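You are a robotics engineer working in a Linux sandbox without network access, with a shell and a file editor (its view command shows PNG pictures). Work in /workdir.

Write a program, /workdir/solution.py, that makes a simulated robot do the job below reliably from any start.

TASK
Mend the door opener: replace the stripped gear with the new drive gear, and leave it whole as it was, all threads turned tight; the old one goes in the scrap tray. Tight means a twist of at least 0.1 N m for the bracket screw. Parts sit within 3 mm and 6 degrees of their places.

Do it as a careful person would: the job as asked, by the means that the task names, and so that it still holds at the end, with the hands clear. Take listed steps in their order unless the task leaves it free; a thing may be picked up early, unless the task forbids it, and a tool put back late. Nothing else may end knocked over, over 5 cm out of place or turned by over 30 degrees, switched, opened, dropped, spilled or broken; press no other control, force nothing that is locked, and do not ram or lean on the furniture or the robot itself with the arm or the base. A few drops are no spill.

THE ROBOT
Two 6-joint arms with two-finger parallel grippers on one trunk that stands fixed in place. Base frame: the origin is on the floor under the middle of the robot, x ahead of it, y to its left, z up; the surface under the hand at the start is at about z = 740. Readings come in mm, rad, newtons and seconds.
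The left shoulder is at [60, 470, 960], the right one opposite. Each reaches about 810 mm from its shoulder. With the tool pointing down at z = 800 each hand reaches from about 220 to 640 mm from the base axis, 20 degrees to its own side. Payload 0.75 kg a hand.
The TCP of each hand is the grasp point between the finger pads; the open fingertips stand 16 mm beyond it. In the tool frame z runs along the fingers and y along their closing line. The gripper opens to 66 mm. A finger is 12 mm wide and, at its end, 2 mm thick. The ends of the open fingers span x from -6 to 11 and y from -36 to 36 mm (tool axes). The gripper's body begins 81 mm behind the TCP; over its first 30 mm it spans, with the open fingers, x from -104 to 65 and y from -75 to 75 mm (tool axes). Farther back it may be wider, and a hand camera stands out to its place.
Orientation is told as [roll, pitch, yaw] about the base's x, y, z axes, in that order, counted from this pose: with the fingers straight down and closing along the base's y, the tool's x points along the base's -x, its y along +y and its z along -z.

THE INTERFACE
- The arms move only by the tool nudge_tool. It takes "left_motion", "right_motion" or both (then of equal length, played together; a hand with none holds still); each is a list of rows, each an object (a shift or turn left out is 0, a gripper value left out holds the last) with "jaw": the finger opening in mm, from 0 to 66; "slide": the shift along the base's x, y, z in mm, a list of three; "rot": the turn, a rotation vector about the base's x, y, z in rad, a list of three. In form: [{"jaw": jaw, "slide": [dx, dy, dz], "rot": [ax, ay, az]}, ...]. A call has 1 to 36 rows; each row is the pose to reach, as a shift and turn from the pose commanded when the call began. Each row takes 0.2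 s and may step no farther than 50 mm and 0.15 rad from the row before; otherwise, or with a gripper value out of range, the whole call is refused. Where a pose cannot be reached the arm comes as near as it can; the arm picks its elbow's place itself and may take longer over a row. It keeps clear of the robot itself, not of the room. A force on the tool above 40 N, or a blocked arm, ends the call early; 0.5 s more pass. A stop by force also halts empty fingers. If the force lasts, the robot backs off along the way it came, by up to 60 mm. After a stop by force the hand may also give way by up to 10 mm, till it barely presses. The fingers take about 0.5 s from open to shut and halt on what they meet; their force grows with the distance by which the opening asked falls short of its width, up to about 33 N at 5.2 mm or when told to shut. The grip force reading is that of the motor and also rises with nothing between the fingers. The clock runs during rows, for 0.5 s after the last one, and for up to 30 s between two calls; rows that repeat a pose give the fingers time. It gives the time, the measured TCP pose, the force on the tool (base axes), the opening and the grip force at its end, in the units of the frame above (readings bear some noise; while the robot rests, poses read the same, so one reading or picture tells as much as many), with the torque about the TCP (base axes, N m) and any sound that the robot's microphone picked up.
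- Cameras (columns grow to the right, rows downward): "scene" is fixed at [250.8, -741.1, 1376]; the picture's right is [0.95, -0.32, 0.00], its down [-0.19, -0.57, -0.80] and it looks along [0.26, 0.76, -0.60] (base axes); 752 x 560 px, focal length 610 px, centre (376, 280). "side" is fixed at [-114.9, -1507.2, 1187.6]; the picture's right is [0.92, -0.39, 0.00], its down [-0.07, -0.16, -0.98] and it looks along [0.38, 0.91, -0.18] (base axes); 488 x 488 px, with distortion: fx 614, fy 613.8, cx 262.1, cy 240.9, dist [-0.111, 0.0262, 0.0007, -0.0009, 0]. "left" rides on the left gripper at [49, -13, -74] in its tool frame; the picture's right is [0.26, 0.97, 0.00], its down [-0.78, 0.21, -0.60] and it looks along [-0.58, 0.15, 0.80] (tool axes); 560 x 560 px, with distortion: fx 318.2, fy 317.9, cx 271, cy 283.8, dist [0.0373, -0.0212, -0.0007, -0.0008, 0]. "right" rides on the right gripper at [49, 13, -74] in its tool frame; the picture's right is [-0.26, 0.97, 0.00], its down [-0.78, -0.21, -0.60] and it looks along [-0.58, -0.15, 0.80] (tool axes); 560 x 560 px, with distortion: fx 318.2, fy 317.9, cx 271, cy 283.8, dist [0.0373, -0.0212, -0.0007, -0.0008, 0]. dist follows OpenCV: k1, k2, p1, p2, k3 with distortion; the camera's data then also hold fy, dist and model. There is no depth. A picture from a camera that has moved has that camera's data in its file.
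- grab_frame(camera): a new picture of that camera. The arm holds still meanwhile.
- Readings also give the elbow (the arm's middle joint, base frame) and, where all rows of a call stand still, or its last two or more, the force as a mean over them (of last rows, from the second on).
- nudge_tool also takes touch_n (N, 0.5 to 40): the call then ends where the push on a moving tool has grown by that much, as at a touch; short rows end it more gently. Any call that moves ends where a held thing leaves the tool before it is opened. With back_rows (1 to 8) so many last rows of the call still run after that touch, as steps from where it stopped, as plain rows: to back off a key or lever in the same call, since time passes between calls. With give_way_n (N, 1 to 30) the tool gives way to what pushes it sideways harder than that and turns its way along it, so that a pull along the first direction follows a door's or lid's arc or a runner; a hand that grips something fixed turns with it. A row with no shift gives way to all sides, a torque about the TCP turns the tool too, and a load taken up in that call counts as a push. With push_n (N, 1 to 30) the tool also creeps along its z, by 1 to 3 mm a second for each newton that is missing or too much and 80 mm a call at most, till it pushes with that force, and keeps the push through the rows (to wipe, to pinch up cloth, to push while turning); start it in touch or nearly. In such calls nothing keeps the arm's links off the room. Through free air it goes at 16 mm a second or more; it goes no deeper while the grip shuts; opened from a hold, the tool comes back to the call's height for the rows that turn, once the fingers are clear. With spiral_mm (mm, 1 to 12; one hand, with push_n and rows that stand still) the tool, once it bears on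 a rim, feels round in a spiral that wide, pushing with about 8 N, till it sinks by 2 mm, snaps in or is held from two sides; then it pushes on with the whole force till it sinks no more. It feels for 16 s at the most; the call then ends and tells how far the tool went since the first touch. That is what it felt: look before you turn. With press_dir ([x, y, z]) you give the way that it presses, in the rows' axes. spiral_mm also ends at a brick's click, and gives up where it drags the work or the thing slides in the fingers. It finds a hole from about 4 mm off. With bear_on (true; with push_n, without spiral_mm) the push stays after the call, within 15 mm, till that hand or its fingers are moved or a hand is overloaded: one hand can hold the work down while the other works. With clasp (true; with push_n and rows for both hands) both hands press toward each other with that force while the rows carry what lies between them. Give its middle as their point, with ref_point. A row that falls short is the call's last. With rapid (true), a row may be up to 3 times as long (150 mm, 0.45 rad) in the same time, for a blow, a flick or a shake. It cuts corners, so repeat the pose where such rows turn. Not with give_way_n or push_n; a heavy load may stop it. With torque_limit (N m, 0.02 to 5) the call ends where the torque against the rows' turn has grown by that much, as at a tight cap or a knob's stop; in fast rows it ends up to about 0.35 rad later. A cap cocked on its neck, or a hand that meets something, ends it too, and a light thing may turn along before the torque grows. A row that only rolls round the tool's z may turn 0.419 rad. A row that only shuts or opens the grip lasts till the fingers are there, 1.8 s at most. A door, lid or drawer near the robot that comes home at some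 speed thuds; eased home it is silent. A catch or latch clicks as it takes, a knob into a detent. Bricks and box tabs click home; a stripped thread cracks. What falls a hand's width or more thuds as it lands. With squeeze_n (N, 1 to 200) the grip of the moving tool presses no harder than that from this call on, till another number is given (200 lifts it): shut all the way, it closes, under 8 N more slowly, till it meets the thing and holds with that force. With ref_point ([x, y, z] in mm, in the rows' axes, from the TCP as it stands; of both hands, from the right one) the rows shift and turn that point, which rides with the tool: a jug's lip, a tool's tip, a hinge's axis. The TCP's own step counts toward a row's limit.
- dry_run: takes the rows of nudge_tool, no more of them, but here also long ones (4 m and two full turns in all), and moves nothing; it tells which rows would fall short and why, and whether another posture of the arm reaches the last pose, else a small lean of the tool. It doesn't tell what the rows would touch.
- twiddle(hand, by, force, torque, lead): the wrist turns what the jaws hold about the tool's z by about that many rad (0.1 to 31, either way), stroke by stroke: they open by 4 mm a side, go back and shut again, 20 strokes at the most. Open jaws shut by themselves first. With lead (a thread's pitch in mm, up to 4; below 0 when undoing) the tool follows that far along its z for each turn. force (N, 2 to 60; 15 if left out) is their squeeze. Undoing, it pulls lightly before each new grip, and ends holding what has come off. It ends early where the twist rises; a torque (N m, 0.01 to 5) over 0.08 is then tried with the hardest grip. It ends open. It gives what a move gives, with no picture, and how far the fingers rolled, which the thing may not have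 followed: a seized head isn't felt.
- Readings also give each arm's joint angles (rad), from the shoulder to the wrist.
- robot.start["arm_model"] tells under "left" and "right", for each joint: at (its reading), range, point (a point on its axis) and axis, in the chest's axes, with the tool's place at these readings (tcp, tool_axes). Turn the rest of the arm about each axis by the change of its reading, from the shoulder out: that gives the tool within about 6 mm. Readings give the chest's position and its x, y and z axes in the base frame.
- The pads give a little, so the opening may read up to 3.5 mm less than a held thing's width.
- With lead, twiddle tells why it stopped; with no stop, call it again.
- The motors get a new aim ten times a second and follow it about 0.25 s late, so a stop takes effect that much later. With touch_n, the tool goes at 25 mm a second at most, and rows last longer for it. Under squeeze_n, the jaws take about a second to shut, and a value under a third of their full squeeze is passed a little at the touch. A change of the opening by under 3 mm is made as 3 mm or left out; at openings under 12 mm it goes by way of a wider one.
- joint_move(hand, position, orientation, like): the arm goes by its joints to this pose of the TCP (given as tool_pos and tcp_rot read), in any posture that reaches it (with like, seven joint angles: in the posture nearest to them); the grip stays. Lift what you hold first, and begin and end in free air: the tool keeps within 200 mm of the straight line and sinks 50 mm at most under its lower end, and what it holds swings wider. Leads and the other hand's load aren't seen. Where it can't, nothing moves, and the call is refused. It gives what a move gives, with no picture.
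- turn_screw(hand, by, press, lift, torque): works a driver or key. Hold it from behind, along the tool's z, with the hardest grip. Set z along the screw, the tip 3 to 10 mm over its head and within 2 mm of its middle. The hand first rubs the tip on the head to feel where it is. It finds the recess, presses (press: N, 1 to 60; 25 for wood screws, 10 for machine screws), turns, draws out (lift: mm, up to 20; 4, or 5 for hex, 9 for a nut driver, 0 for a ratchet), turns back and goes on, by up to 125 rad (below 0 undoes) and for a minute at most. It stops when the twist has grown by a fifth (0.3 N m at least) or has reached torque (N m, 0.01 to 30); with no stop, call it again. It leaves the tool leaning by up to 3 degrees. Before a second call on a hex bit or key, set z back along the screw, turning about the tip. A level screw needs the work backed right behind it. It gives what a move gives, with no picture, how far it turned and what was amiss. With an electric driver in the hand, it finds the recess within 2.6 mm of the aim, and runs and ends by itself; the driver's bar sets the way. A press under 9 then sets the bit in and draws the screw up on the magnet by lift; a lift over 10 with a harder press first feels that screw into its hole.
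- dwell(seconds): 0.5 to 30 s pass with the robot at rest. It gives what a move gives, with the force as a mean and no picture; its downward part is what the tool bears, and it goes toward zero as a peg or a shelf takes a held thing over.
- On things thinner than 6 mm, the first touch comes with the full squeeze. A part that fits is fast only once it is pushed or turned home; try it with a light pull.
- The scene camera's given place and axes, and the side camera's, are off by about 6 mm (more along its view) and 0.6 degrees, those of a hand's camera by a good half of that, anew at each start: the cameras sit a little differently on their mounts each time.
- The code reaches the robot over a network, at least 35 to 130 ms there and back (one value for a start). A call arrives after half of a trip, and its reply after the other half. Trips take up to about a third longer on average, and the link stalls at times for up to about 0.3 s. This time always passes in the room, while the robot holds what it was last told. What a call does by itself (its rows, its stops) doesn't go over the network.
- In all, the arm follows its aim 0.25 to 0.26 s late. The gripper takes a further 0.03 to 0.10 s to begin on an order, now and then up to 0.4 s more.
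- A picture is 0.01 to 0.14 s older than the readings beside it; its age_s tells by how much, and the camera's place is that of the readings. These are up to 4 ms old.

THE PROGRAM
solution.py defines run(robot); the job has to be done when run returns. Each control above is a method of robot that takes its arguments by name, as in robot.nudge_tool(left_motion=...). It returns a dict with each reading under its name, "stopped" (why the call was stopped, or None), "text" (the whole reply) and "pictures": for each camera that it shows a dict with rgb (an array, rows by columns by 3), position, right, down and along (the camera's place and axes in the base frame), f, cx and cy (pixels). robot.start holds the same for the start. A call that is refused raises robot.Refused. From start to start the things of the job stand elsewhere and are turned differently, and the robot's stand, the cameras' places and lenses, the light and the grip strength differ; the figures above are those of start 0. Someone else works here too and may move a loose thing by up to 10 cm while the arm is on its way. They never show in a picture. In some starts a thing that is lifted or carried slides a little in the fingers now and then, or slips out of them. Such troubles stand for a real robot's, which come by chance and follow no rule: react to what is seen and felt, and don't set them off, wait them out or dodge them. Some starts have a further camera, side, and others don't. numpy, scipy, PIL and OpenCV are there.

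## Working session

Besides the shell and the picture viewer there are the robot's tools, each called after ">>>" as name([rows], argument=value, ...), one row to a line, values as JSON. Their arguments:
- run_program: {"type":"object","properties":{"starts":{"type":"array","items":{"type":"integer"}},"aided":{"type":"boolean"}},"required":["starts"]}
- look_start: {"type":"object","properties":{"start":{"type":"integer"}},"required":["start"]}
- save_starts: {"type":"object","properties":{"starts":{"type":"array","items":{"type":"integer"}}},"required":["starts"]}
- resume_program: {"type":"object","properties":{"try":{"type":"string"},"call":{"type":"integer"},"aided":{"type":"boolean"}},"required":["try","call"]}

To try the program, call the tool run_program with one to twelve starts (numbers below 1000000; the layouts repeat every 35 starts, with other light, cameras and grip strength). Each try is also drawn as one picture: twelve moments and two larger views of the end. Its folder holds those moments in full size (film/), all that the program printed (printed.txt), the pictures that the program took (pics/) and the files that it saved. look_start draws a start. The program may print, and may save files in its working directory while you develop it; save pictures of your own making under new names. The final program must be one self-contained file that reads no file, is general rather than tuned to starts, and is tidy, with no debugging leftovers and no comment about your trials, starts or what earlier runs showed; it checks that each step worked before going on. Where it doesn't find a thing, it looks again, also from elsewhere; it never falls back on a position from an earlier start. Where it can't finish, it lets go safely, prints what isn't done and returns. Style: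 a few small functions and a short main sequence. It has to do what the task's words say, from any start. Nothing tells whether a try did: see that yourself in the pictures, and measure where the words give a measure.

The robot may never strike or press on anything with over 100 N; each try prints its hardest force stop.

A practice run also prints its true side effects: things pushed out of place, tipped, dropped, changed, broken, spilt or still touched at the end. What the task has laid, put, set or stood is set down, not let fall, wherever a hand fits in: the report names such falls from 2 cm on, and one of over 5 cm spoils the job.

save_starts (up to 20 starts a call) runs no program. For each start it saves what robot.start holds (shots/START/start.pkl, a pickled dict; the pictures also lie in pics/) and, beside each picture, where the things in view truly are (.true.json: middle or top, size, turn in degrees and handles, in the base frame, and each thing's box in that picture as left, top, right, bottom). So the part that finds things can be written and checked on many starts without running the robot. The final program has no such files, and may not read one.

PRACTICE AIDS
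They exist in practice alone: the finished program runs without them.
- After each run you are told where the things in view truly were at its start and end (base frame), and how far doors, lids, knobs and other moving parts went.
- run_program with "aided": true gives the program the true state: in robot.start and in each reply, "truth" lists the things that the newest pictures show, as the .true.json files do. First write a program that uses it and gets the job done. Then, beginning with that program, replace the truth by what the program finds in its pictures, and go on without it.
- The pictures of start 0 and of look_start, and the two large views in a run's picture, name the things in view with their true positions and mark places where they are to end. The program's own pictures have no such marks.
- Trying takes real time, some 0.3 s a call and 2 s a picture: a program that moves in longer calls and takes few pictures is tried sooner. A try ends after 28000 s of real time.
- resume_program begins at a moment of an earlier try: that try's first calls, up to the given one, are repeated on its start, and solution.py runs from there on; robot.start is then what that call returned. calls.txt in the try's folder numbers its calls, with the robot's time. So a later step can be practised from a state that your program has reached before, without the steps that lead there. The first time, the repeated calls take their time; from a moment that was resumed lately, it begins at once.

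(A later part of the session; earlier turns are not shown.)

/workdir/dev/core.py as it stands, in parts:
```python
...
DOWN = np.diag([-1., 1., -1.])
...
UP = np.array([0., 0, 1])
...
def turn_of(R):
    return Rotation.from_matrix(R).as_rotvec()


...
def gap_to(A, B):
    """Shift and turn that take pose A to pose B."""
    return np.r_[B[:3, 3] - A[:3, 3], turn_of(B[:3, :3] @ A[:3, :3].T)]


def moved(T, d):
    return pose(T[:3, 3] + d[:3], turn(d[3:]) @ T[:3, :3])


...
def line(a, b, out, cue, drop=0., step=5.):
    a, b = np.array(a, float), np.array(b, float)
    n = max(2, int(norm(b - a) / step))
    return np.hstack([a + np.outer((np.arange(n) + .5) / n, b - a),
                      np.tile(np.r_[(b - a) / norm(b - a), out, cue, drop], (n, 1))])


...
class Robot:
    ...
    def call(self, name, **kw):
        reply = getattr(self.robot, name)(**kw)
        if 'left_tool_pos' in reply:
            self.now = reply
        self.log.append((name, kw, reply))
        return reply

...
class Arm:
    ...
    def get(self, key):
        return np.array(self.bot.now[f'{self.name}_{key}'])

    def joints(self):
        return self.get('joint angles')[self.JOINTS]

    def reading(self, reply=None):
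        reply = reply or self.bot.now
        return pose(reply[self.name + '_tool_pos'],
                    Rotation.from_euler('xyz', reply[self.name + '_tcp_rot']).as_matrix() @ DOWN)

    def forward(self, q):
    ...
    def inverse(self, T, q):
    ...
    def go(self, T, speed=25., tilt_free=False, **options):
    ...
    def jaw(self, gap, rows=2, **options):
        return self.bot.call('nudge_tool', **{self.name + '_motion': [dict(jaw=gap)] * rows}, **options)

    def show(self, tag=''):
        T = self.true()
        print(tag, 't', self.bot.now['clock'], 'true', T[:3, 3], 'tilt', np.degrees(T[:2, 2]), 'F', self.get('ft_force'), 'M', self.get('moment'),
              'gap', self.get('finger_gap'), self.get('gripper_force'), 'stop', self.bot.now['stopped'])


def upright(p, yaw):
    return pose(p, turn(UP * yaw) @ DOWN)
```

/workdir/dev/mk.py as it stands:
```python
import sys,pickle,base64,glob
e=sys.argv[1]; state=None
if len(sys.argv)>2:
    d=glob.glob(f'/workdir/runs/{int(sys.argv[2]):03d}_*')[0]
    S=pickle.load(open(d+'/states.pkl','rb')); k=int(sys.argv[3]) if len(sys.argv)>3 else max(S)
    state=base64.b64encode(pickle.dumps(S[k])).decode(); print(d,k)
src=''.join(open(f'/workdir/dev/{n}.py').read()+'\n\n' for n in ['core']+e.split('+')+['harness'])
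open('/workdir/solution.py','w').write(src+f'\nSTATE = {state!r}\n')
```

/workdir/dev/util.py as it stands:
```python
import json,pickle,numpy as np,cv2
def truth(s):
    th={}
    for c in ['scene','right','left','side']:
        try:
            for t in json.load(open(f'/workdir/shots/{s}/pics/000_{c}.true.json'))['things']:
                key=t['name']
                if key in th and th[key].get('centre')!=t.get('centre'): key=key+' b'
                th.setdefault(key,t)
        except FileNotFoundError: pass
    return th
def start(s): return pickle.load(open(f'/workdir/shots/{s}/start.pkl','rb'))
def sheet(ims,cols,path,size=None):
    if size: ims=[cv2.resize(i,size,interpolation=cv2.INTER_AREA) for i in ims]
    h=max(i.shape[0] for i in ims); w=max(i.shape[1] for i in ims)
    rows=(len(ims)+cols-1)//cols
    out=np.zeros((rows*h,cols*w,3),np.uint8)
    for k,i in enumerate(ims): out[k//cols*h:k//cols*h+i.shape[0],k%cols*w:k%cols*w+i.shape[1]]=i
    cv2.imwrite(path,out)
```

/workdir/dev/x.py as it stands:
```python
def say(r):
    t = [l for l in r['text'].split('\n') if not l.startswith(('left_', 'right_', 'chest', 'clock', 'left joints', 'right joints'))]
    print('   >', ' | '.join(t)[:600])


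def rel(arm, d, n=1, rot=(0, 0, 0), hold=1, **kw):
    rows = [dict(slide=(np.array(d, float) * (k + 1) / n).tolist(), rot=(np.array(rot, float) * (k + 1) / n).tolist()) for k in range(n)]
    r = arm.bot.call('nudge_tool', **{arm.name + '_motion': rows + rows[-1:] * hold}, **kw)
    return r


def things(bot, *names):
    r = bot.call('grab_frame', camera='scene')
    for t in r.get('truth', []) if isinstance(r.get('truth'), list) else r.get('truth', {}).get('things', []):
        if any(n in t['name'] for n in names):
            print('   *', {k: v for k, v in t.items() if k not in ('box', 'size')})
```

View /workdir/dev/a.png

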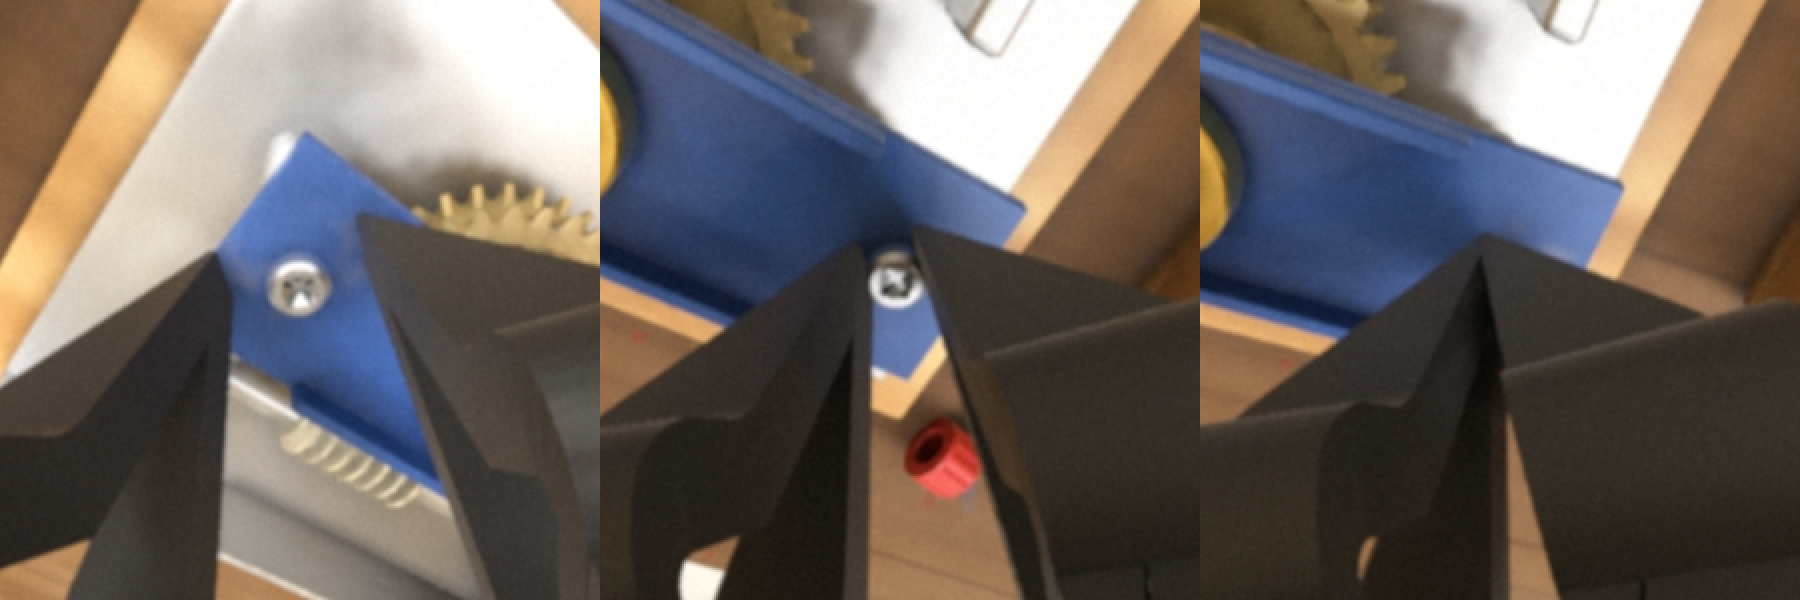

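```bash
cd /workdir/dev; python3 - <<'E'
from util import *
for s in range(35):
    t=truth(s)
    g=lambda n:np.array(t[n]['centre'][:2]) if n in t else np.array([np.nan]*2)
    c=g('bearing bracket'); d=t['cross screwdriver']['handles'][0][:2] if 'cross screwdriver' in t and 'handles' in t['cross screwdriver'] else [np.nan]*2
    print(s,c,'drv',d,'dist to scrR %.0f'%np.linalg.norm(c+[0,-58]-d),'block',g('screw block'),t.get('screw block',{}).get('yaw'),'tray',g('scrap tray'),t.get('scrap tray',{}).get('yaw'),'gear',g('new drive gear'),'leaf',g('leaflet'),t.get('leaflet',{}).get('yaw'))
E
```

```text
0 [450. -40.] drv [424.0, -335.0] dist to scrR 238 block [ 408. -278.] -78.0 tray [ 547. -323.] -86.0 gear [483. 324.] leaf [nan nan] None
1 [450. -90.] drv [458.0, -360.0] dist to scrR 212 block [ 437. -304.] -73.0 tray [nan nan] None gear [377. 179.] leaf [nan nan] None
2 [450.  60.] drv [334.0, -283.0] dist to scrR 308 block [ 346. -225.] -106.0 tray [ 627. -147.] -79.0 gear [603. 124.] leaf [nan nan] None
3 [450.  60.] drv [352.0, -183.0] dist to scrR 209 block [ 334. -126.] -77.0 tray [ 545. -194.] -74.0 gear [480. 429.] leaf [nan nan] None
4 [350.  60.] drv [317.0, -282.0] dist to scrR 286 block [ 323. -224.] -100.0 tray [ 466. -116.] -77.0 gear [366. 326.] leaf [nan nan] None
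5 [400. -40.] drv [425.0, -331.0] dist to scrR 234 block [ 418. -272.] -87.0 tray [ 538. -281.] -97.0 gear [399. 272.] leaf [nan nan] None
6 [400.  10.] drv [296.0, -317.0] dist to scrR 288 block [ 299. -258.] -96.0 tray [ 520. -204.] -69.0 gear [635. 357.] leaf [719. -56.] -87.0
7 [450. -40.] drv [345.0, -401.0] dist to scrR 321 block [ 330. -343.] -79.0 tray [ 575. -323.] -106.0 gear [641. 381.] leaf [692.  30.] -89.0
8 [450.  60.] drv [342.0, -224.0] dist to scrR 250 block [ 351. -165.] -103.0 tray [ 589. -158.] -110.0 gear [526. 341.] leaf [nan nan] None
9 [400. -40.] drv [319.0, -340.0] dist to scrR 255 block [ 315. -280.] -90.0 tray [ 476. -228.] -98.0 gear [350. 224.] leaf [nan nan] None
10 [400.  10.] drv [337.0, -331.0] dist to scrR 290 block [ 337. -271.] -94.0 tray [ 634. -214.] -99.0 gear [523. 304.] leaf [nan nan] None
11 [450. -90.] drv [354.0, -442.0] dist to scrR 309 block [ 373. -386.] -112.0 tray [nan nan] None gear [670. 300.] leaf [nan nan] None
12 [350.  60.] drv [343.0, -285.0] dist to scrR 287 block [ 352. -227.] -102.0 tray [ 496. -139.] -92.0 gear [508. 221.] leaf [714.  93.] -80.0
13 [350.  60.] drv [334.0, -260.0] dist to scrR 262 block [ 320. -202.] -80.0 tray [ 476. -155.] -123.0 gear [551. 277.] leaf [710.  -8.] -81.0
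14 [450.  60.] drv [332.0, -306.0] dist to scrR 330 block [ 329. -247.] -91.0 tray [nan nan] None gear [644. 134.] leaf [nan nan] None
15 [400.  60.] drv [404.0, -313.0] dist to scrR 315 block [ 386. -256.] -76.0 tray [ 529. -180.] -89.0 gear [464. 322.] leaf [742. -42.] -87.0
16 [400.  10.] drv [327.0, -300.0] dist to scrR 262 block [ 313. -242.] -81.0 tray [ 435. -196.] -88.0 gear [462. 263.] leaf [nan nan] None
17 [400.  60.] drv [365.0, -318.0] dist to scrR 322 block [ 388. -264.] -117.0 tray [ 552. -148.] -118.0 gear [431. 427.] leaf [nan nan] None
18 [400.  10.] drv [328.0, -350.0] dist to scrR 310 block [ 343. -293.] -109.0 tray [ 581. -247.] -118.0 gear [447. 272.] leaf [nan nan] None
19 [450.  60.] drv [447.0, -211.0] dist to scrR 213 block [ 428. -154.] -76.0 tray [ 586. -123.] -98.0 gear [603. 188.] leaf [nan nan] None
20 [450. -40.] drv [357.0, -321.0] dist to scrR 242 block [ 343. -264.] -81.0 tray [ 498. -275.] -104.0 gear [594. 290.] leaf [nan nan] None
21 [400.  10.] drv [320.0, -377.0] dist to scrR 339 block [ 335. -319.] -108.0 tray [ 523. -210.] -70.0 gear [539. 358.] leaf [nan nan] None
22 [ 450. -140.] drv [383.0, -496.0] dist to scrR 305 block [ 349. -447.] -60.0 tray [nan nan] None gear [487. 181.] leaf [nan nan] None
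23 [350. -40.] drv [326.0, -299.0] dist to scrR 202 block [ 325. -240.] -93.0 tray [ 496. -286.] -104.0 gear [505. 149.] leaf [709.  -2.] -87.0
24 [400. -40.] drv [350.0, -303.0] dist to scrR 211 block [ 321. -252.] -65.0 tray [ 484. -276.] -62.0 gear [466. 219.] leaf [695.  50.] -92.0
25 [350. -90.] drv [309.0, -373.0] dist to scrR 229 block [ 326. -316.] -111.0 tray [ 498. -344.] -72.0 gear [492. 149.] leaf [705.  -1.] -79.0
26 [450.  10.] drv [399.0, -361.0] dist to scrR 317 block [ 397. -301.] -92.0 tray [ 578. -189.] -97.0 gear [585. 292.] leaf [nan nan] None
27 [350. -40.] drv [323.0, -381.0] dist to scrR 284 block [ 329. -322.] -100.0 tray [ 491. -242.] -64.0 gear [517. -20.] leaf [721.  22.] -97.0
28 [450. -40.] drv [423.0, -416.0] dist to scrR 319 block [ 393. -365.] -63.0 tray [nan nan] None gear [504. 326.] leaf [nan nan] None
29 [400.  10.] drv [303.0, -292.0] dist to scrR 263 block [ 300. -233.] -90.0 tray [ 473. -228.] -91.0 gear [683. 300.] leaf [nan nan] None
30 [400. -40.] drv [382.0, -376.0] dist to scrR 279 block [ 346. -329.] -56.0 tray [nan nan] None gear [554. 169.] leaf [nan nan] None
31 [400.  10.] drv [320.0, -322.0] dist to scrR 285 block [ 307. -265.] -81.0 tray [ 429. -247.] -92.0 gear [530. 378.] leaf [nan nan] None
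32 [450.  60.] drv [351.0, -232.0] dist to scrR 254 block [ 360. -173.] -103.0 tray [ 674. -151.] -125.0 gear [612. 176.] leaf [nan nan] None
33 [450.  60.] drv [383.0, -230.0] dist to scrR 241 block [ 349. -182.] -58.0 tray [ 526. -141.] -123.0 gear [669. 333.] leaf [nan nan] None
34 [450.  60.] drv [388.0, -307.0] dist to scrR 315 block [ 357. -257.] -62.0 tray [ 582. -211.] -104.0 gear [514. 344.] leaf [nan nan] None
```

```bash
cd /workdir/dev; cat >> x.py <<'E'


def roll(arm, angle, jaw=None, wait=0, step=.4, **kw):
    axis = arm.forward(arm.joints() + arm.lag)[0][:3, :3] @ arm.forward(arm.joints())[0][:3, :3].T @ arm.reading()[:3, 2]
    n = int(np.ceil(abs(angle) / step))
    rows = [dict(rot=(axis * angle * k / n).tolist()) for k in [0] * wait + list(range(1, n + 1))]
    for r in rows if jaw is not None else ():
        r['jaw'] = jaw
    return arm.bot.call('nudge_tool', **{arm.name + '_motion': rows}, **kw)


def screws(bot):
    r = bot.call('grab_frame', camera='scene')
    r2 = bot.call('grab_frame', camera='side')
    out = {}
    for t in r['truth'] + r2['truth']:
        if t['name'] == 'bracket screw':
            out[tuple(t['centre'])] = (t['yaw'], t['tilt'])
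    return out
E
cat > e9.py <<'E'
def main(bot, L, R):
    bot.call('nudge_tool', right_motion=[dict(jaw=20)], squeeze_n=200)
    for k in range(6):
        r = roll(R, 2.8 - R.joints()[5], jaw=18, wait=2); R.show('open ')
        R.jaw(0, 3); R.show('shut ')
        r = roll(R, -2.8 - R.joints()[5]); R.show('turn '); say(r)
        r = bot.call('grab_frame', camera='right')
        print([(t['centre'], t['yaw'], t['tilt']) for t in r['truth'] if t['name'] == 'bracket screw'])
E
python3 mk.py x+e9 9
```

```text
/workdir/runs/009_start5 72
```

>>> resume_program(try="009_start5", call=72, aided=true)

```text
start 5: the program ran to its end; ended at 138 s after 25 calls; force stops 0; side effects: opn screw1 is still touched; picture: runs/011_start5/film.png
truly, at the start (base frame, mm): new drive gear middle [399.0, 272.0, 755.0], turned -113.0 degrees; bearing bracket middle [400.0, -40.0, 818.0], turned -90.0 degrees; chain sprocket middle [400.0, -40.0, 833.0], turned -90.0 degrees; bracket screw middle [400.0, 18.0, 811.0], turned -90.0 degrees; bracket screw middle [400.0, -98.0, 811.0], turned -90.0 degrees; shaft cap middle [400.0, -40.0, 851.0], turned -90.0 degrees; stripped gear middle [400.0, -40.0, 789.0], turned -90.0 degrees; scrap tray inside top [538.0, -281.0, 744.0], turned -7.0 degrees; cross screwdriver middle [424.0, -335.0, 848.0], turned -105.0 degrees; screw block middle [418.0, -272.0, 775.0], turned -87.0 degrees; scrap tray middle [538.0, -281.0, 754.0], turned -97.0 degrees
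truly, at the end (base frame, mm): new drive gear middle [399.0, 272.0, 755.0], turned -113.0 degrees; bearing bracket middle [400.0, -40.0, 818.0], turned -90.0 degrees; chain sprocket middle [328.0, -212.0, 748.0], turned -90.0 degrees; bracket screw middle [400.0, -98.0, 812.0], turned 47.0 degrees; shaft cap middle [315.0, -169.0, 751.0], turned -17.0 degrees; stripped gear middle [400.0, -40.0, 789.0], turned -90.0 degrees; scrap tray inside top [538.0, -281.0, 744.0], turned -7.0 degrees; screw block middle [418.0, -272.0, 775.0], turned -87.0 degrees; cross screwdriver middle [424.0, -335.0, 848.0], turned -105.0 degrees; scrap tray middle [538.0, -281.0, 754.0], turned -97.0 degrees; leaflet middle [774.0, -42.0, 873.0], turned -91.0 degrees
  0.21] gap 6.0 25.8 stop None
turn  t 109.0 true [392.42 -94.6  832.79] tilt [-5.36 -1.63] F [-2.1 -2.8 -1.2] M [ 0.16 -0.14 -0.03] gap 0.0 20.0 stop stopped in row 6 (right hand): the held thing left the tool; the commanded pose is now the measured one
   > stopped in row 6 (right hand): the held thing left the tool; the commanded pose is now the measured one
[([400.0, -98.0, 812.0], -153.0, 0)]
open  t 111.6 true [386.64 -89.88 837.84] tilt [-5.76 -4.74] F [-6.  -5.8  2.4] M [ 0.07 -0.12  0.05] gap 18.5 1.1 stop None
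shut  t 113.0 true [381.55 -87.08 838.24] tilt [-6.32 -5.1 ] F [-10.7  -9.    4.5] M [ 0.11 -0.14  0.17] gap 4.3 25.6 stop None
turn  t 115.0 true [392.32 -94.65 837.23] tilt [-9.19 -4.83] F [-4.1 -4.2  0. ] M [ 0.2  -0.13 -0.01] gap 0.0 18.2 stop stopped in row 5 (right hand): the held thing left the tool; the commanded pose is now the measured one
   > stopped in row 5 (right hand): the held thing left the tool; the commanded pose is now the measured one
[([400.0, -98.0, 812.0], -136.0, 0)]
open  t 117.3 true [393.34 -94.96 840.08] tilt [-9.12 -7.75] F [-5.2 -6.   1.1] M [ 0.15 -0.04 -0.01] gap 17.9 0.0 stop None
shut  t 118.7 true [393.44 -94.87 840.07] tilt [-9.03 -7.78] F [-1.2 -2.8  1.3] M [-0.09  0.15  0.01] gap 0.0 20.9 stop None
turn  t 122.4 true [ 399.79 -104.31  834.51] tilt [ -9.1  -10.11] F [ 4.6 -0.1  4.7] M [-0.27  0.04  0.03] gap 0.0 20.8 stop None
   > 
[([400.0, -98.0, 812.0], -71.0, 0)]
open  t 126.5 true [386.79 -87.81 835.42] tilt [-11.4   -8.02] F [ 4.9 10.3  3.7] M [-0.07  0.16  0.04] gap 17.4 0.0 stop None
shut  t 127.9 true [382.77 -86.03 835.63] tilt [-11.27  -8.34] F [3.6 9.  1.5] M [-0.12  0.14  0.09] gap 4.8 26.0 stop None
turn  t 129.9 true [392.95 -94.05 841.49] tilt [-13.94  -7.92] F [-0.9 -0.9  0.1] M [ 0.1  -0.02 -0.01] gap 0.0 17.7 stop stopped in row 5 (right hand): the held thing left the tool; the commanded pose is now the measured one
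   > stopped in row 5 (right hand): the held thing left the tool; the commanded pose is now the measured one
[([400.0, -98.0, 812.0], 0.0, 0)]
open  t 132.3 true [394.58 -94.93 845.35] tilt [-13.93 -10.9 ] F [-7.1 -6.7 -0.2] M [ 0.08 -0.17  0.03] gap 17.9 0.0 stop None
shut  t 133.8 true [395.2  -93.93 845.51] tilt [-13.77 -10.8 ] F [2.4 3.3 0.6] M [-0.16  0.12  0.02] gap 0.0 20.5 stop None
turn  t 137.5 true [ 398.93 -103.4   837.05] tilt [-14.37 -13.31] F [4.7 0.  1. ] M [-0.2   0.12  0.  ] gap 0.0 20.2 stop None
   > 
[([400.0, -98.0, 812.0], 47.0, 0)]
## call 97 end
```

```bash
cd /workdir/dev; cat > sid.py <<'E'
from core import *
import sys
log=pickle.load(open(sys.argv[1]+'/log.pkl','rb'))
class B: pass
bot=B(); bot.now=log[0][2]; A=Arm(bot,'right',bot.now)
C=A.reading(); print(turn_of(C[:3,:3]@DOWN)); C[:3,:3]=DOWN
rows=[]
for n,k,r in log[1:]:
    if n!='nudge_tool' or 'right_motion' not in k: continue
    w=k['right_motion'][-1]; d=np.r_[w.get('slide',[0,0,0]),w.get('rot',[0,0,0])]
    q0=A.joints(); bot.now=r; C=moved(C,d); q=A.joints(); J=A.forward(q)[1]
    rows.append((np.linalg.solve(J,gap_to(A.reading(),C)),np.linalg.solve(J,d),q-q0,np.linalg.inv(J)[:,:3],len(k['right_motion']),np.r_[A.get('ft_force'),A.get('moment')],J))
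lag=np.array([r[0] for r in rows]); M=np.array([r[3] for r in rows])
o=np.linalg.lstsq(M.reshape(-1,3),lag.ravel(),rcond=None)[0]; print('offset',o)
lag-=M@o
np.set_printoptions(precision=1,suppress=True,linewidth=220,formatter={'float':lambda v:'%5.1f'%v})
for l,r in list(zip(lag,rows))[:70]:
    print(r[4],'dcmd',np.clip(r[1]*1e3,-99,99),'dq',np.clip(r[2]*1e3,-99,99),'lag',l*1e3)
tau=np.array([r[6].T@(r[5]*[1,1,1,1e3,1e3,1e3])/1e3 for r in rows])
for j in range(6): print(j,np.polyfit(lag[:,j],tau[:,j],1),np.corrcoef(lag[:,j],tau[:,j])[0,1])
E
python3 sid.py ../runs/006_start5; python3 - <<'E'
import sys; sys.path.insert(0,'/workdir/dev')
from util import *
a=np.array([start(s)['left_tcp_rot']+start(s)['right_tcp_rot'] for s in range(35)]); print(a.mean(0),a.std(0),abs(a).max(0))
E
```

```text
[-0.01  0.01  0.  ]
offset [-2.28 -1.6   0.84]
9 dcmd [ 32.2  99.0 -99.0   1.9  99.0  36.4] dq [ 36.0  99.0 -99.0   0.0  89.0  37.0] lag [  2.1   8.2 -11.9   1.8  -7.7   8.3]
7 dcmd [-42.7  52.6  99.0 -19.8 -99.0  99.0] dq [-35.0  -7.0  99.0 -14.0 -99.0  99.0] lag [ -6.7   9.0 -10.3   1.2 -14.6   1.6]
2 dcmd [ -4.9  30.4 -25.5   7.1  12.9 -15.4] dq [ -8.0  27.0  -9.0   5.0  -3.0 -17.0] lag [ -4.2  12.6 -25.6   2.1   1.3   2.7]
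2 dcmd [  8.5 -44.3  -6.9  -3.4   9.5  13.0] dq [  8.0 -11.0 -15.0  -7.0  15.0  14.0] lag [ -3.2 -21.7 -16.9   5.3  -6.7   2.0]
2 dcmd [-11.0  -0.1 -10.0   7.3  12.2 -12.6] dq [ -7.0  -2.0  -7.0   7.0   7.0  -9.0] lag [ -6.8 -19.5 -19.8   5.8  -1.3  -1.4]
2 dcmd [  8.4   0.1   8.8  -3.5   1.5   8.5] dq [  4.0  -1.0   0.0   0.0   9.0   4.0] lag [ -2.4 -16.5 -12.3   1.6  -5.0   3.2]
2 dcmd [ -7.6  -0.0   5.5  -2.0 -15.5  -6.0] dq [  0.0   0.0   1.0   0.0 -12.0   0.0] lag [ -9.2 -15.4 -11.4  -0.6  -9.3  -1.9]
2 dcmd [ -0.8   0.0   2.3  -2.3  -0.1  -0.5] dq [ -4.0   0.0   6.0   0.0  -4.0  -4.0] lag [ -6.5 -15.8 -12.9  -2.0  -7.1   0.7]
5 dcmd [  6.0  23.3  24.5  -0.9 -34.3   6.2] dq [ -1.0   0.0  33.0  -1.0 -36.0   0.0] lag [ -0.7   4.6 -15.7  -0.4  -6.9   5.9]
5 dcmd [  2.5  12.5  10.8   1.9 -23.3   2.0] dq [  1.0   0.0   9.0   0.0 -23.0   2.0] lag [  0.9  17.3 -15.9   0.5  -5.4   7.5]
13 dcmd [ 50.5  99.0 -99.0 -10.4  99.0 -99.0] dq [ 44.0  99.0 -99.0  20.0  99.0 -99.0] lag [  2.2  21.5 -44.9  -5.7  10.1  -1.7]
2 dcmd [  5.2 -55.2  56.1 -25.3 -40.4   0.8] dq [  7.0   2.0   4.0 -27.0 -11.0  -2.0] lag [  0.8 -34.4   6.0  -2.1 -18.6  -0.4]
2 dcmd [ -7.3 -28.5  36.0   7.6 -19.2   5.9] dq [ -2.0 -32.0  40.0   5.0 -21.0   4.0] lag [ -4.7 -29.3  -0.6  -0.1 -15.1   2.2]
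2 dcmd [  0.4   0.1   2.9   0.1  -2.8  -6.0] dq [ -3.0  -2.0   2.0   5.0  -1.0  -2.0] lag [ -1.7 -29.8   3.5  -4.9 -18.9  -1.3]
2 dcmd [  5.6   0.1   3.0  -7.0  -2.9   6.1] dq [  1.0  -6.0  17.0  -3.0 -14.0   2.0] lag [  3.1 -22.2 -13.4  -8.5  -5.8   3.7]
2 dcmd [  2.2  -0.3  -9.7  -1.5   7.3  -0.1] dq [  0.0  -2.0   0.0  -4.0   0.0  -2.0] lag [  3.6 -19.9 -23.0  -5.8   0.3   3.9]
2 dcmd [  0.6   0.3  10.4   4.5  -9.0   0.3] dq [  6.0 -12.0  14.0   0.0  -6.0   2.0] lag [  1.6  -5.9 -29.2  -2.8  -0.5   2.7]
6 dcmd [ -6.2  48.5  -1.3   1.2 -11.3  -1.8] dq [ -2.0  20.0   9.0   0.0 -19.0   0.0] lag [ -3.8  15.0 -24.5  -1.0  -1.3   2.6]
5 dcmd [ -1.4 -26.0  36.1   1.7 -33.3  -0.2] dq [ -2.0   0.0  17.0   2.0 -17.0  -2.0] lag [ -3.0 -13.5  -4.4  -1.3 -16.9   3.5]
13 dcmd [ 15.4  19.2 -99.0  23.2  99.0  99.0] dq [ 28.0  -6.0 -61.0 -26.0  76.0  99.0] lag [ -2.0 -13.2 -15.0   3.7  -3.2   3.0]
2 dcmd [-16.7 -24.4  52.8  28.8 -36.0 -15.3] dq [-14.0 -21.0  60.0  29.0 -34.0  -8.0] lag [ -5.4 -20.9 -14.9   4.2  -7.1  -2.3]
2 dcmd [  8.6  -5.8 -19.5  -3.7   9.5   6.6] dq [  9.0  -4.0 -23.0  -3.0  10.0   7.0] lag [ -4.3 -21.2 -12.7   3.9  -7.7  -1.6]
2 dcmd [-10.9   0.8  15.7   1.9 -10.1 -11.2] dq [ -9.0   0.0   5.0   0.0  -7.0  -9.0] lag [ -6.7 -21.4   1.5   7.4 -13.4  -5.3]
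2 dcmd [  9.6  -2.3  10.0   3.3  -2.7   8.3] dq [  7.0  -2.0  19.0   2.0  -9.0   7.0] lag [ -4.0 -21.7 -11.6   6.8  -5.0  -2.4]
2 dcmd [ -9.4   1.6 -24.5  -0.5  15.4  -9.2] dq [ -7.0  -5.0 -38.0   0.0  30.0  -4.0] lag [ -7.2 -16.6   7.0   6.9 -23.3  -8.5]
2 dcmd [  8.9  30.2  27.0  -0.1 -26.0  -0.3] dq [  2.0   5.0  54.0   1.0 -42.0  -5.0] lag [  0.8   4.3 -11.7   4.9  -9.6  -3.7]
2 dcmd [  1.8 -26.1  11.8  -1.5 -15.2  10.8] dq [  0.0   0.0   9.0   2.0 -16.0   2.0] lag [  2.6 -23.8  -5.0   0.8 -11.3   7.1]
5 dcmd [  1.7  -1.8  34.2  -4.0 -32.1   4.8] dq [  3.0 -14.0  57.0   0.0 -47.0   3.0] lag [  0.2 -13.8 -24.3  -3.3   1.6   7.5]
7 dcmd [-99.0 -99.0  99.0  -9.6 -89.0 -99.0] dq [-99.0 -99.0  99.0   2.0 -99.0 -99.0] lag [ -3.6 -22.0   1.4   0.6 -17.9  -2.3]
2 dcmd [ 10.0   0.3  10.4  -3.9  -4.4   0.5] dq [  5.0   0.0  13.0  -2.0  -8.0  -2.0] lag [  1.0 -21.8  -0.8  -0.6 -12.7  -0.9]
2 dcmd [ -7.4  -0.2  -9.4  -1.2  10.3   5.9] dq [ -2.0   0.0   0.0  -2.0   5.0   4.0] lag [ -5.3 -21.0 -10.9  -0.2  -7.8   2.8]
2 dcmd [ -0.3  -0.1  -0.4   0.4  -8.8  -6.0] dq [  0.0  -1.0  -2.0  -1.0   2.0   0.0] lag [ -4.6 -21.3  -8.9   0.3 -18.8  -2.2]
2 dcmd [  6.0   0.1   7.3   0.5  -4.6   0.1] dq [  0.0   0.0   2.0   0.0  -9.0  -4.0] lag [  0.7 -20.2  -2.1   2.3 -16.1   0.0]
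2 dcmd [  0.0   0.0   2.7   1.8   7.0   5.8] dq [  2.0  -2.0   3.0   0.0   7.0   0.0] lag [ -0.4 -19.5  -2.3   2.6 -14.6   5.0]
2 dcmd [ -6.0  -0.0   1.2   0.5 -12.1   1.4] dq [  0.0   0.0   2.0   1.0 -11.0   4.0] lag [ -6.6 -16.6  -6.7   3.0 -14.8   3.2]
6 dcmd [ -1.5  23.3  25.5   0.9 -33.2  -6.2] dq [ -3.0   0.0  38.0   0.0 -42.0  -4.0] lag [ -4.2   3.3 -14.2   4.3  -7.3   0.4]
5 dcmd [  6.0  10.9  10.1   1.0 -19.4   6.1] dq [  3.0   0.0   7.0   2.0 -15.0   4.0] lag [ -1.8  14.3 -12.3   2.2 -12.0   3.6]
7 dcmd [ 45.0  99.0 -99.0   0.1  99.0 -99.0] dq [ 44.0  99.0 -99.0   7.0  99.0 -99.0] lag [  0.9  16.0 -29.7  -0.9   3.0   0.8]
2 dcmd [  3.7   0.0  -4.1 -12.7   7.6  11.1] dq [  2.0   2.0  -4.0  -9.0   5.0   1.0] lag [  2.0  12.8 -25.9  -4.8   3.0   9.0]
2 dcmd [  1.1  -0.0  -2.0  -1.8   5.6   2.4] dq [  0.0   0.0  -1.0   0.0   0.0   2.0] lag [  2.4  11.8 -25.9  -5.7   7.1   9.5]
2 dcmd [  0.4   0.0  -2.0  -0.9   5.9   0.6] dq [  1.0   3.0 -14.0  -3.0  23.0   0.0] lag [  2.2   9.3 -15.9  -4.2  -8.4  10.2]
2 dcmd [ -0.2 -27.9  33.9   2.1 -35.8   0.8] dq [  0.0   2.0  22.0   0.0 -30.0   7.0] lag [  1.6 -21.2  -2.0  -1.0 -16.3   3.2]
2 dcmd [ -5.8  -0.3 -26.7   2.4  26.4 -13.1] dq [  0.0  -2.0 -14.0   0.0  19.0  -7.0] lag [ -4.1 -16.9 -18.5   1.3  -4.6  -2.6]
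5 dcmd [ -0.6  -2.0  44.1   2.3 -50.3   0.1] dq [ -1.0   0.0  28.0   5.0 -42.0  -3.0] lag [ -3.7 -23.0   3.9  -1.4 -17.9   1.4]
6 dcmd [  0.4   3.3  30.3  -4.9 -32.7   6.1] dq [ -2.0  -2.0  46.0   0.0 -40.0  -2.0] lag [ -2.5 -19.5  -7.9  -5.6 -11.4   7.8]
7 dcmd [ 16.1 -99.0  99.0  -2.1 -34.4 -99.0] dq [  5.0 -99.0  99.0   7.0 -63.0 -99.0] lag [  4.5 -17.6  -2.1  -4.2 -13.4   2.4]
2 dcmd [  7.1  28.8  10.1 -12.8  -6.8  14.7] dq [  7.0   0.0  13.0  -9.0  -7.0  12.0] lag [  4.7  11.2  -7.1  -7.8 -12.1   6.3]
2 dcmd [  0.1  -0.0   3.5  -1.2  -9.0  -8.0] dq [  2.0   0.0   4.0  -1.0  -8.0  -2.0] lag [  3.2  10.5  -5.9  -7.8 -13.2  -2.5]
2 dcmd [ -6.0   0.0  -0.2  -0.1   0.5  -2.8] dq [ -2.0   0.0   2.0   0.0  -2.0  -7.0] lag [ -0.7  10.6  -7.9  -8.4 -10.8   3.9]
5 dcmd [  1.1  14.4  11.4  -0.8 -19.1  12.3] dq [  0.0  14.0  12.0  -4.0 -16.0  11.0] lag [  0.7  10.8  -8.7  -5.7 -13.3   6.2]
5 dcmd [  5.2   9.7  14.1   3.1 -27.3 -10.0] dq [  4.0   9.0  12.0   0.0 -28.0  -5.0] lag [  1.6  12.1  -6.5  -1.4 -14.5   0.3]
8 dcmd [-18.9  99.0 -99.0   5.5  99.0 -99.0] dq [-18.0  99.0 -99.0  17.0  99.0 -99.0] lag [ -3.8   7.7  -8.4  -3.9 -16.5   2.1]
2 dcmd [ 10.3 -32.5  22.0 -16.9 -18.1  13.8] dq [  5.0  -1.0  14.0 -13.0 -12.0   6.0] lag [  1.1 -22.9   0.6  -7.1 -19.4  10.2]
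2 dcmd [ -7.1  -0.1 -18.7  -1.0  20.4   2.2] dq [ -3.0  -2.0 -12.0   0.0  10.0   1.0] lag [ -1.7 -21.4  -7.3  -8.4 -11.2  11.8]
2 dcmd [  9.1   0.2  10.3  -1.0  -0.2   1.5] dq [  3.0   0.0   0.0  -2.0   2.0   7.0] lag [  3.3 -20.6   1.7  -6.9 -11.3   4.8]
2 dcmd [ -7.0  -0.0   2.6   1.9  -7.2 -12.8] dq [  0.0   0.0   2.0  -4.0   0.0  -7.0] lag [ -3.1 -21.6   5.3  -3.6 -20.1  -0.5]
2 dcmd [ -0.3  -0.0   1.9   2.8  -1.3   0.5] dq [ -1.0  -2.0   1.0   6.0  -2.0  -1.0] lag [ -3.2 -21.0   6.6  -4.0 -21.3   2.5]
2 dcmd [ -0.2  -0.0   2.2  -2.1  -2.1   6.1] dq [  0.0   0.0   0.0   0.0   0.0   0.0] lag [ -3.4 -20.3   7.9  -6.2 -23.1   8.6]
6 dcmd [ -0.2   2.8  30.6  -0.5 -38.6   2.6] dq [ -2.0   0.0  37.0   0.0 -40.0   3.0] lag [ -1.4 -17.7   1.7  -6.8 -20.6   8.1]
5 dcmd [  6.0  28.6  14.8  -0.5 -25.5  -0.8] dq [  5.0   4.0  19.0  -2.0 -26.0   4.0] lag [  0.6   6.6   2.1  -4.9 -21.6   3.6]
12 dcmd [ 18.4  99.0 -99.0   5.1  99.0  99.0] dq [ 28.0  99.0 -99.0 -25.0  99.0  99.0] lag [ -1.2   9.2 -16.0   2.0  -6.0   3.8]
2 dcmd [-16.1 -40.8  33.3  28.2 -25.2 -18.5] dq [-16.0 -12.0  28.0  30.0 -23.0 -14.0] lag [ -1.7 -18.4 -13.1   1.1  -6.2   1.1]
2 dcmd [ 11.5   0.0 -20.0  -5.4  17.5   9.2] dq [  7.0  -2.0 -13.0   0.0  16.0   5.0] lag [  1.3 -17.2 -20.9  -2.6  -3.2   4.6]
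2 dcmd [ -9.0   0.4   9.9  -1.7 -10.5  -8.3] dq [ -1.0  -4.0  16.0  -3.0 -18.0  -3.0] lag [ -3.5 -14.8 -22.2  -3.3   0.7   0.4]
2 dcmd [  7.1   0.1 -13.2  -0.5  11.8   7.6] dq [  1.0  -1.0 -12.0   0.0  12.0   3.0] lag [  0.1 -12.4 -26.0  -3.6   0.8   4.6]
2 dcmd [ -6.0   0.2  16.2  -0.5 -15.0  -6.0] dq [ -1.0   0.0   7.0   0.0 -12.0  -1.0] lag [ -4.0 -12.3 -15.7  -4.1  -0.9   0.5]
2 dcmd [ -0.5  -0.0   2.6  -0.3   9.9   0.1] dq [  0.0   0.0 -11.0  -2.0  23.0   0.0] lag [ -4.2 -10.3  -6.3  -3.9 -11.2   0.8]
6 dcmd [  0.1  27.6  35.5   0.5 -47.4   0.4] dq [  0.0   1.0  53.0   0.0 -60.0   0.0] lag [ -3.7   9.3 -12.8  -1.6  -6.1   0.9]
5 dcmd [  0.5   8.1   8.6   2.1 -17.5   0.2] dq [  0.0   6.0   8.0   0.0 -10.0   0.0] lag [ -3.7  13.8 -15.6   1.6 -10.5   2.3]
5 dcmd [ 43.9 -67.5  35.2   3.6  11.2  99.0] dq [ 40.0 -37.0  39.0   2.0   5.0  99.0] lag [  0.5 -20.4 -12.4  -0.1  -7.8   8.3]
0 [-21.6  -0.0] -0.26937907763238295
1 [ -5.7  -0.0] -0.08086143373329163
2 [-80.1  -1.7] -0.42364110906196917
3 [ -1.7   0.0] -0.06222062417545128
4 [ 53.4  -0.5] 0.24437652380156216
5 [ -1.0   0.0] -0.1851263240037679
[ 0.01202857  0.01034286 -0.00328571 -0.0116      0.00902857  0.00394286] [0.00224863 0.00198484 0.00118494 0.00203119 0.00171524 0.00098395] [0.016 0.014 0.007 0.014 0.014 0.005]
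```

```bash
cd /workdir/dev; cat > e10.py <<'E'
def main(bot, L, R):
    L.go(upright([280, 330, 1030], 0))
    bot.call('joint_move', hand='right', position=[400, -60, 900], orientation=[0, 0, .9])
    C = upright([400, -60, 900], .9)
    out = []
    rest = lambda: inv(R.forward(R.joints())[0]) @ R.reading()
    q = R.inverse(C @ inv(rest()), R.joints()); r0 = inv(R.forward(q)[0]) @ C
    for j, step, n in ((4, .002, 10), (3, .002, 8), (2, .003, 12), (0, .002, 8), (1, .005, 10)):
        for s in [1] * n + [-1] * (2 * n) + [1] * n:
            q = q + np.eye(6)[j] * step * s
            C2 = R.forward(q)[0] @ r0
            d = gap_to(C, C2); C = C2
            bot.call('nudge_tool', right_motion=[dict(slide=d[:3].tolist(), rot=d[3:].tolist())] * 3)
            out.append((j, q.copy(), R.joints(), C, R.reading(), R.get('ft_force'), R.get('moment')))
    pickle.dump(out, open('out.pkl', 'wb'))
E
python3 mk.py x+e10
```

```text
(no output)
```

>>> run_program(starts=[5], aided=true)

```text
start 5: the program ran to its end; ended at 239 s after 194 calls; force stops 0; side effects: none; picture: runs/012_start5/film.png
truly, at the start (base frame, mm): new drive gear middle [399.0, 272.0, 755.0], turned -113.0 degrees; bearing bracket middle [400.0, -40.0, 818.0], turned -90.0 degrees; chain sprocket middle [400.0, -40.0, 833.0], turned -90.0 degrees; bracket screw middle [400.0, 18.0, 811.0], turned -90.0 degrees; bracket screw middle [400.0, -98.0, 811.0], turned -90.0 degrees; shaft cap middle [400.0, -40.0, 851.0], turned -90.0 degrees; stripped gear middle [400.0, -40.0, 789.0], turned -90.0 degrees; scrap tray inside top [538.0, -281.0, 744.0], turned -7.0 degrees; cross screwdriver middle [424.0, -335.0, 848.0], turned -105.0 degrees; screw block middle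 [418.0, -272.0, 775.0], turned -87.0 degrees; scrap tray middle [538.0, -281.0, 754.0], turned -97.0 degrees
truly, at the end (base frame, mm): new drive gear middle [399.0, 272.0, 755.0], turned -113.0 degrees; bearing bracket middle [400.0, -40.0, 818.0], turned -90.0 degrees; chain sprocket middle [400.0, -40.0, 833.0], turned -90.0 degrees; bracket screw middle [400.0, 18.0, 811.0], turned -90.0 degrees; bracket screw middle [400.0, -98.0, 811.0], turned -90.0 degrees; shaft cap middle [400.0, -40.0, 851.0], turned -90.0 degrees; stripped gear middle [400.0, -40.0, 789.0], turned -90.0 degrees; scrap tray inside top [538.0, -281.0, 744.0], turned -7.0 degrees; screw block middle [418.0, -272.0, 775.0], turned -87.0 degrees; cross screwdriver middle [424.0, -335.0, 848.0], turned -105.0 degrees; scrap tray middle [538.0, -281.0, 754.0], turned -97.0 degrees; leaflet middle [774.0, -42.0, 873.0], turned -91.0 degrees
## call 194 end
```

```bash
cd /workdir/dev; cat > plot.py <<'E'
import cv2,numpy as np
COL=[(0,0,220),(0,160,0),(220,0,0),(0,160,200),(200,0,200),(160,160,0),(0,0,0)]
def plot(Y,w=800,h=300,title='',X=None,lim=None):
    Y=np.array(Y,float); Y=Y[:,None] if Y.ndim==1 else Y
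    im=np.full((h,w,3),255,np.uint8); lo,hi=lim or (np.nanmin(Y),np.nanmax(Y)); hi+=1e-9
    X=np.arange(len(Y)) if X is None else np.array(X,float)
    fy=lambda y:(h-10-(np.array(y)-lo)/(hi-lo)*(h-30)); fx=40+(X-X.min())/(np.ptp(X)+1e-9)*(w-50)
    st=10**np.floor(np.log10((hi-lo)/3)); st*=5 if (hi-lo)/st>20 else 2 if (hi-lo)/st>10 else 1
    for v in np.arange(np.ceil(lo/st)*st,hi,st):
        y=int(fy(v)); cv2.line(im,(40,y),(w,y),(225,225,225)); cv2.putText(im,'%g'%round(v,6),(0,y+4),0,.35,(0,0,0))
    for k in range(Y.shape[1]):
        P=np.stack([fx,fy(Y[:,k])],1).astype(np.int32); cv2.polylines(im,[P],False,COL[k%7],1,cv2.LINE_AA)
        for p in P: cv2.circle(im,tuple(int(v) for v in p),2,COL[k%7],-1)
    cv2.putText(im,title,(50,14),0,.5,(0,0,0)); return im
E
python3 - <<'E'
import pickle,numpy as np
from plot import *; from util import sheet
o=pickle.load(open('../runs/012_start5/out.pkl','rb'))
ims=[]
for j in (4,3,2,0,1):
    r=[x for x in o if x[0]==j]; qc=np.array([x[1] for x in r]); q=np.array([x[2] for x in r]); q0=o[0][1]
    ims.append(plot(np.c_[(q-q0)*1e3,(qc-q0)[:,j]*1e3],title='joint %d: q0 red q1 green q2 blue q3 orange q4 magenta q5 teal, cmd black'%j,h=330))
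sheet(ims,2,'a.png')
E
```

```text
(no output)
```

View /workdir/dev/a.png

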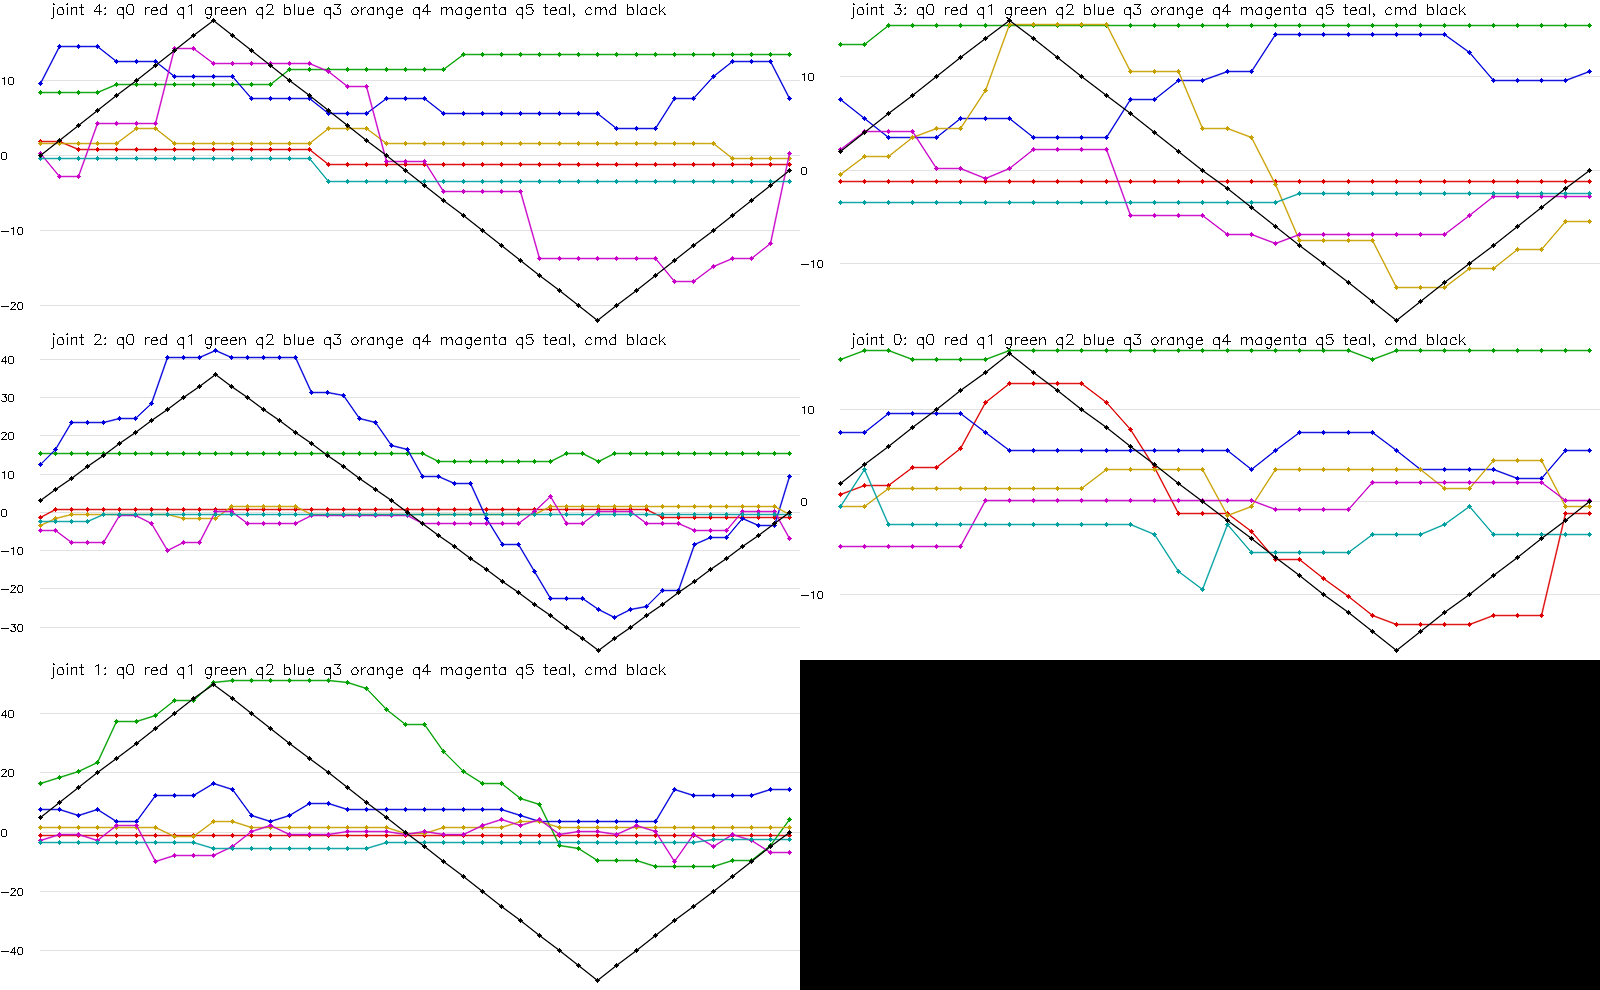

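```bash
cd /workdir/dev; head -12 ../runs/011_start5/printed.txt; python3 - <<'E'
import pickle,numpy as np
from plot import *; from util import sheet
from core import *
o=pickle.load(open('../runs/012_start5/out.pkl','rb'))
d=np.array([gap_to(x[3],x[4]) for x in o]); u=np.array([340,410,0])/np.hypot(340,410); v=np.cross(UP,u)
ims=[plot(np.c_[d[:,:3]@u,d[:,:3]@v,d[:,2]],1600,400,'radial red, tang green, z blue'),plot(np.c_[d[:,3:]@v,d[:,3:]@u,d[:,5]]*1e3,1600,300,'pitch, roll, yaw'),
 plot(np.array([[x[5]@u,x[5]@v,x[5][2]] for x in o]),1600,300,'force')]
cv2.imwrite('a.png',np.vstack(ims))
E
```

```text
open  t 96.1 true [396.39 -97.8  832.72] tilt [-1.62 -2.05] F [-6.1 -6.8  6.6] M [-0.05 -0.06  0.04] gap 18.1 0.0 stop None
shut  t 97.7 true [399.95 -98.71 832.83] tilt [-1.27 -1.76] F [-2.  -2.  10.7] M [-0.08  0.02 -0.01] gap 9.1 26.0 stop None
turn  t 101.3 true [399.31 -97.82 833.94] tilt [-1.03 -3.03] F [-4.3 -4.3 11.6] M [-0.05  0.02  0.02] gap 9.2 26.3 stop None
   > 
[([400.0, -98.0, 812.0], -130.0, 0)]
open  t 105.5 true [386.44 -85.05 833.12] tilt [-2.68 -1.74] F [0.1 6.4 8.2] M [0.02 0.1  0.15] gap 19.0 2.5 stop None
shut  t 107.0 true [381.83 -83.68 832.89] tilt [-2.84 -2.13] F [-4.6  3.9  8.6] M [-0.17  0.22  0.21] gap 6.0 25.8 stop None
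turn  t 109.0 true [392.42 -94.6  832.79] tilt [-5.36 -1.63] F [-2.1 -2.8 -1.2] M [ 0.16 -0.14 -0.03] gap 0.0 20.0 stop stopped in row 6 (right hand): the held thing left the tool; the commanded pose is now the measured one
   > stopped in row 6 (right hand): the held thing left the tool; the commanded pose is now the measured one
[([400.0, -98.0, 812.0], -153.0, 0)]
open  t 111.6 true [386.64 -89.88 837.84] tilt [-5.76 -4.74] F [-6.  -5.8  2.4] M [ 0.07 -0.12  0.05] gap 18.5 1.1 stop None
shut  t 113.0 true [381.55 -87.08 838.24] tilt [-6.32 -5.1 ] F [-10.7  -9.    4.5] M [ 0.11 -0.14  0.17] gap 4.3 25.6 stop None
```

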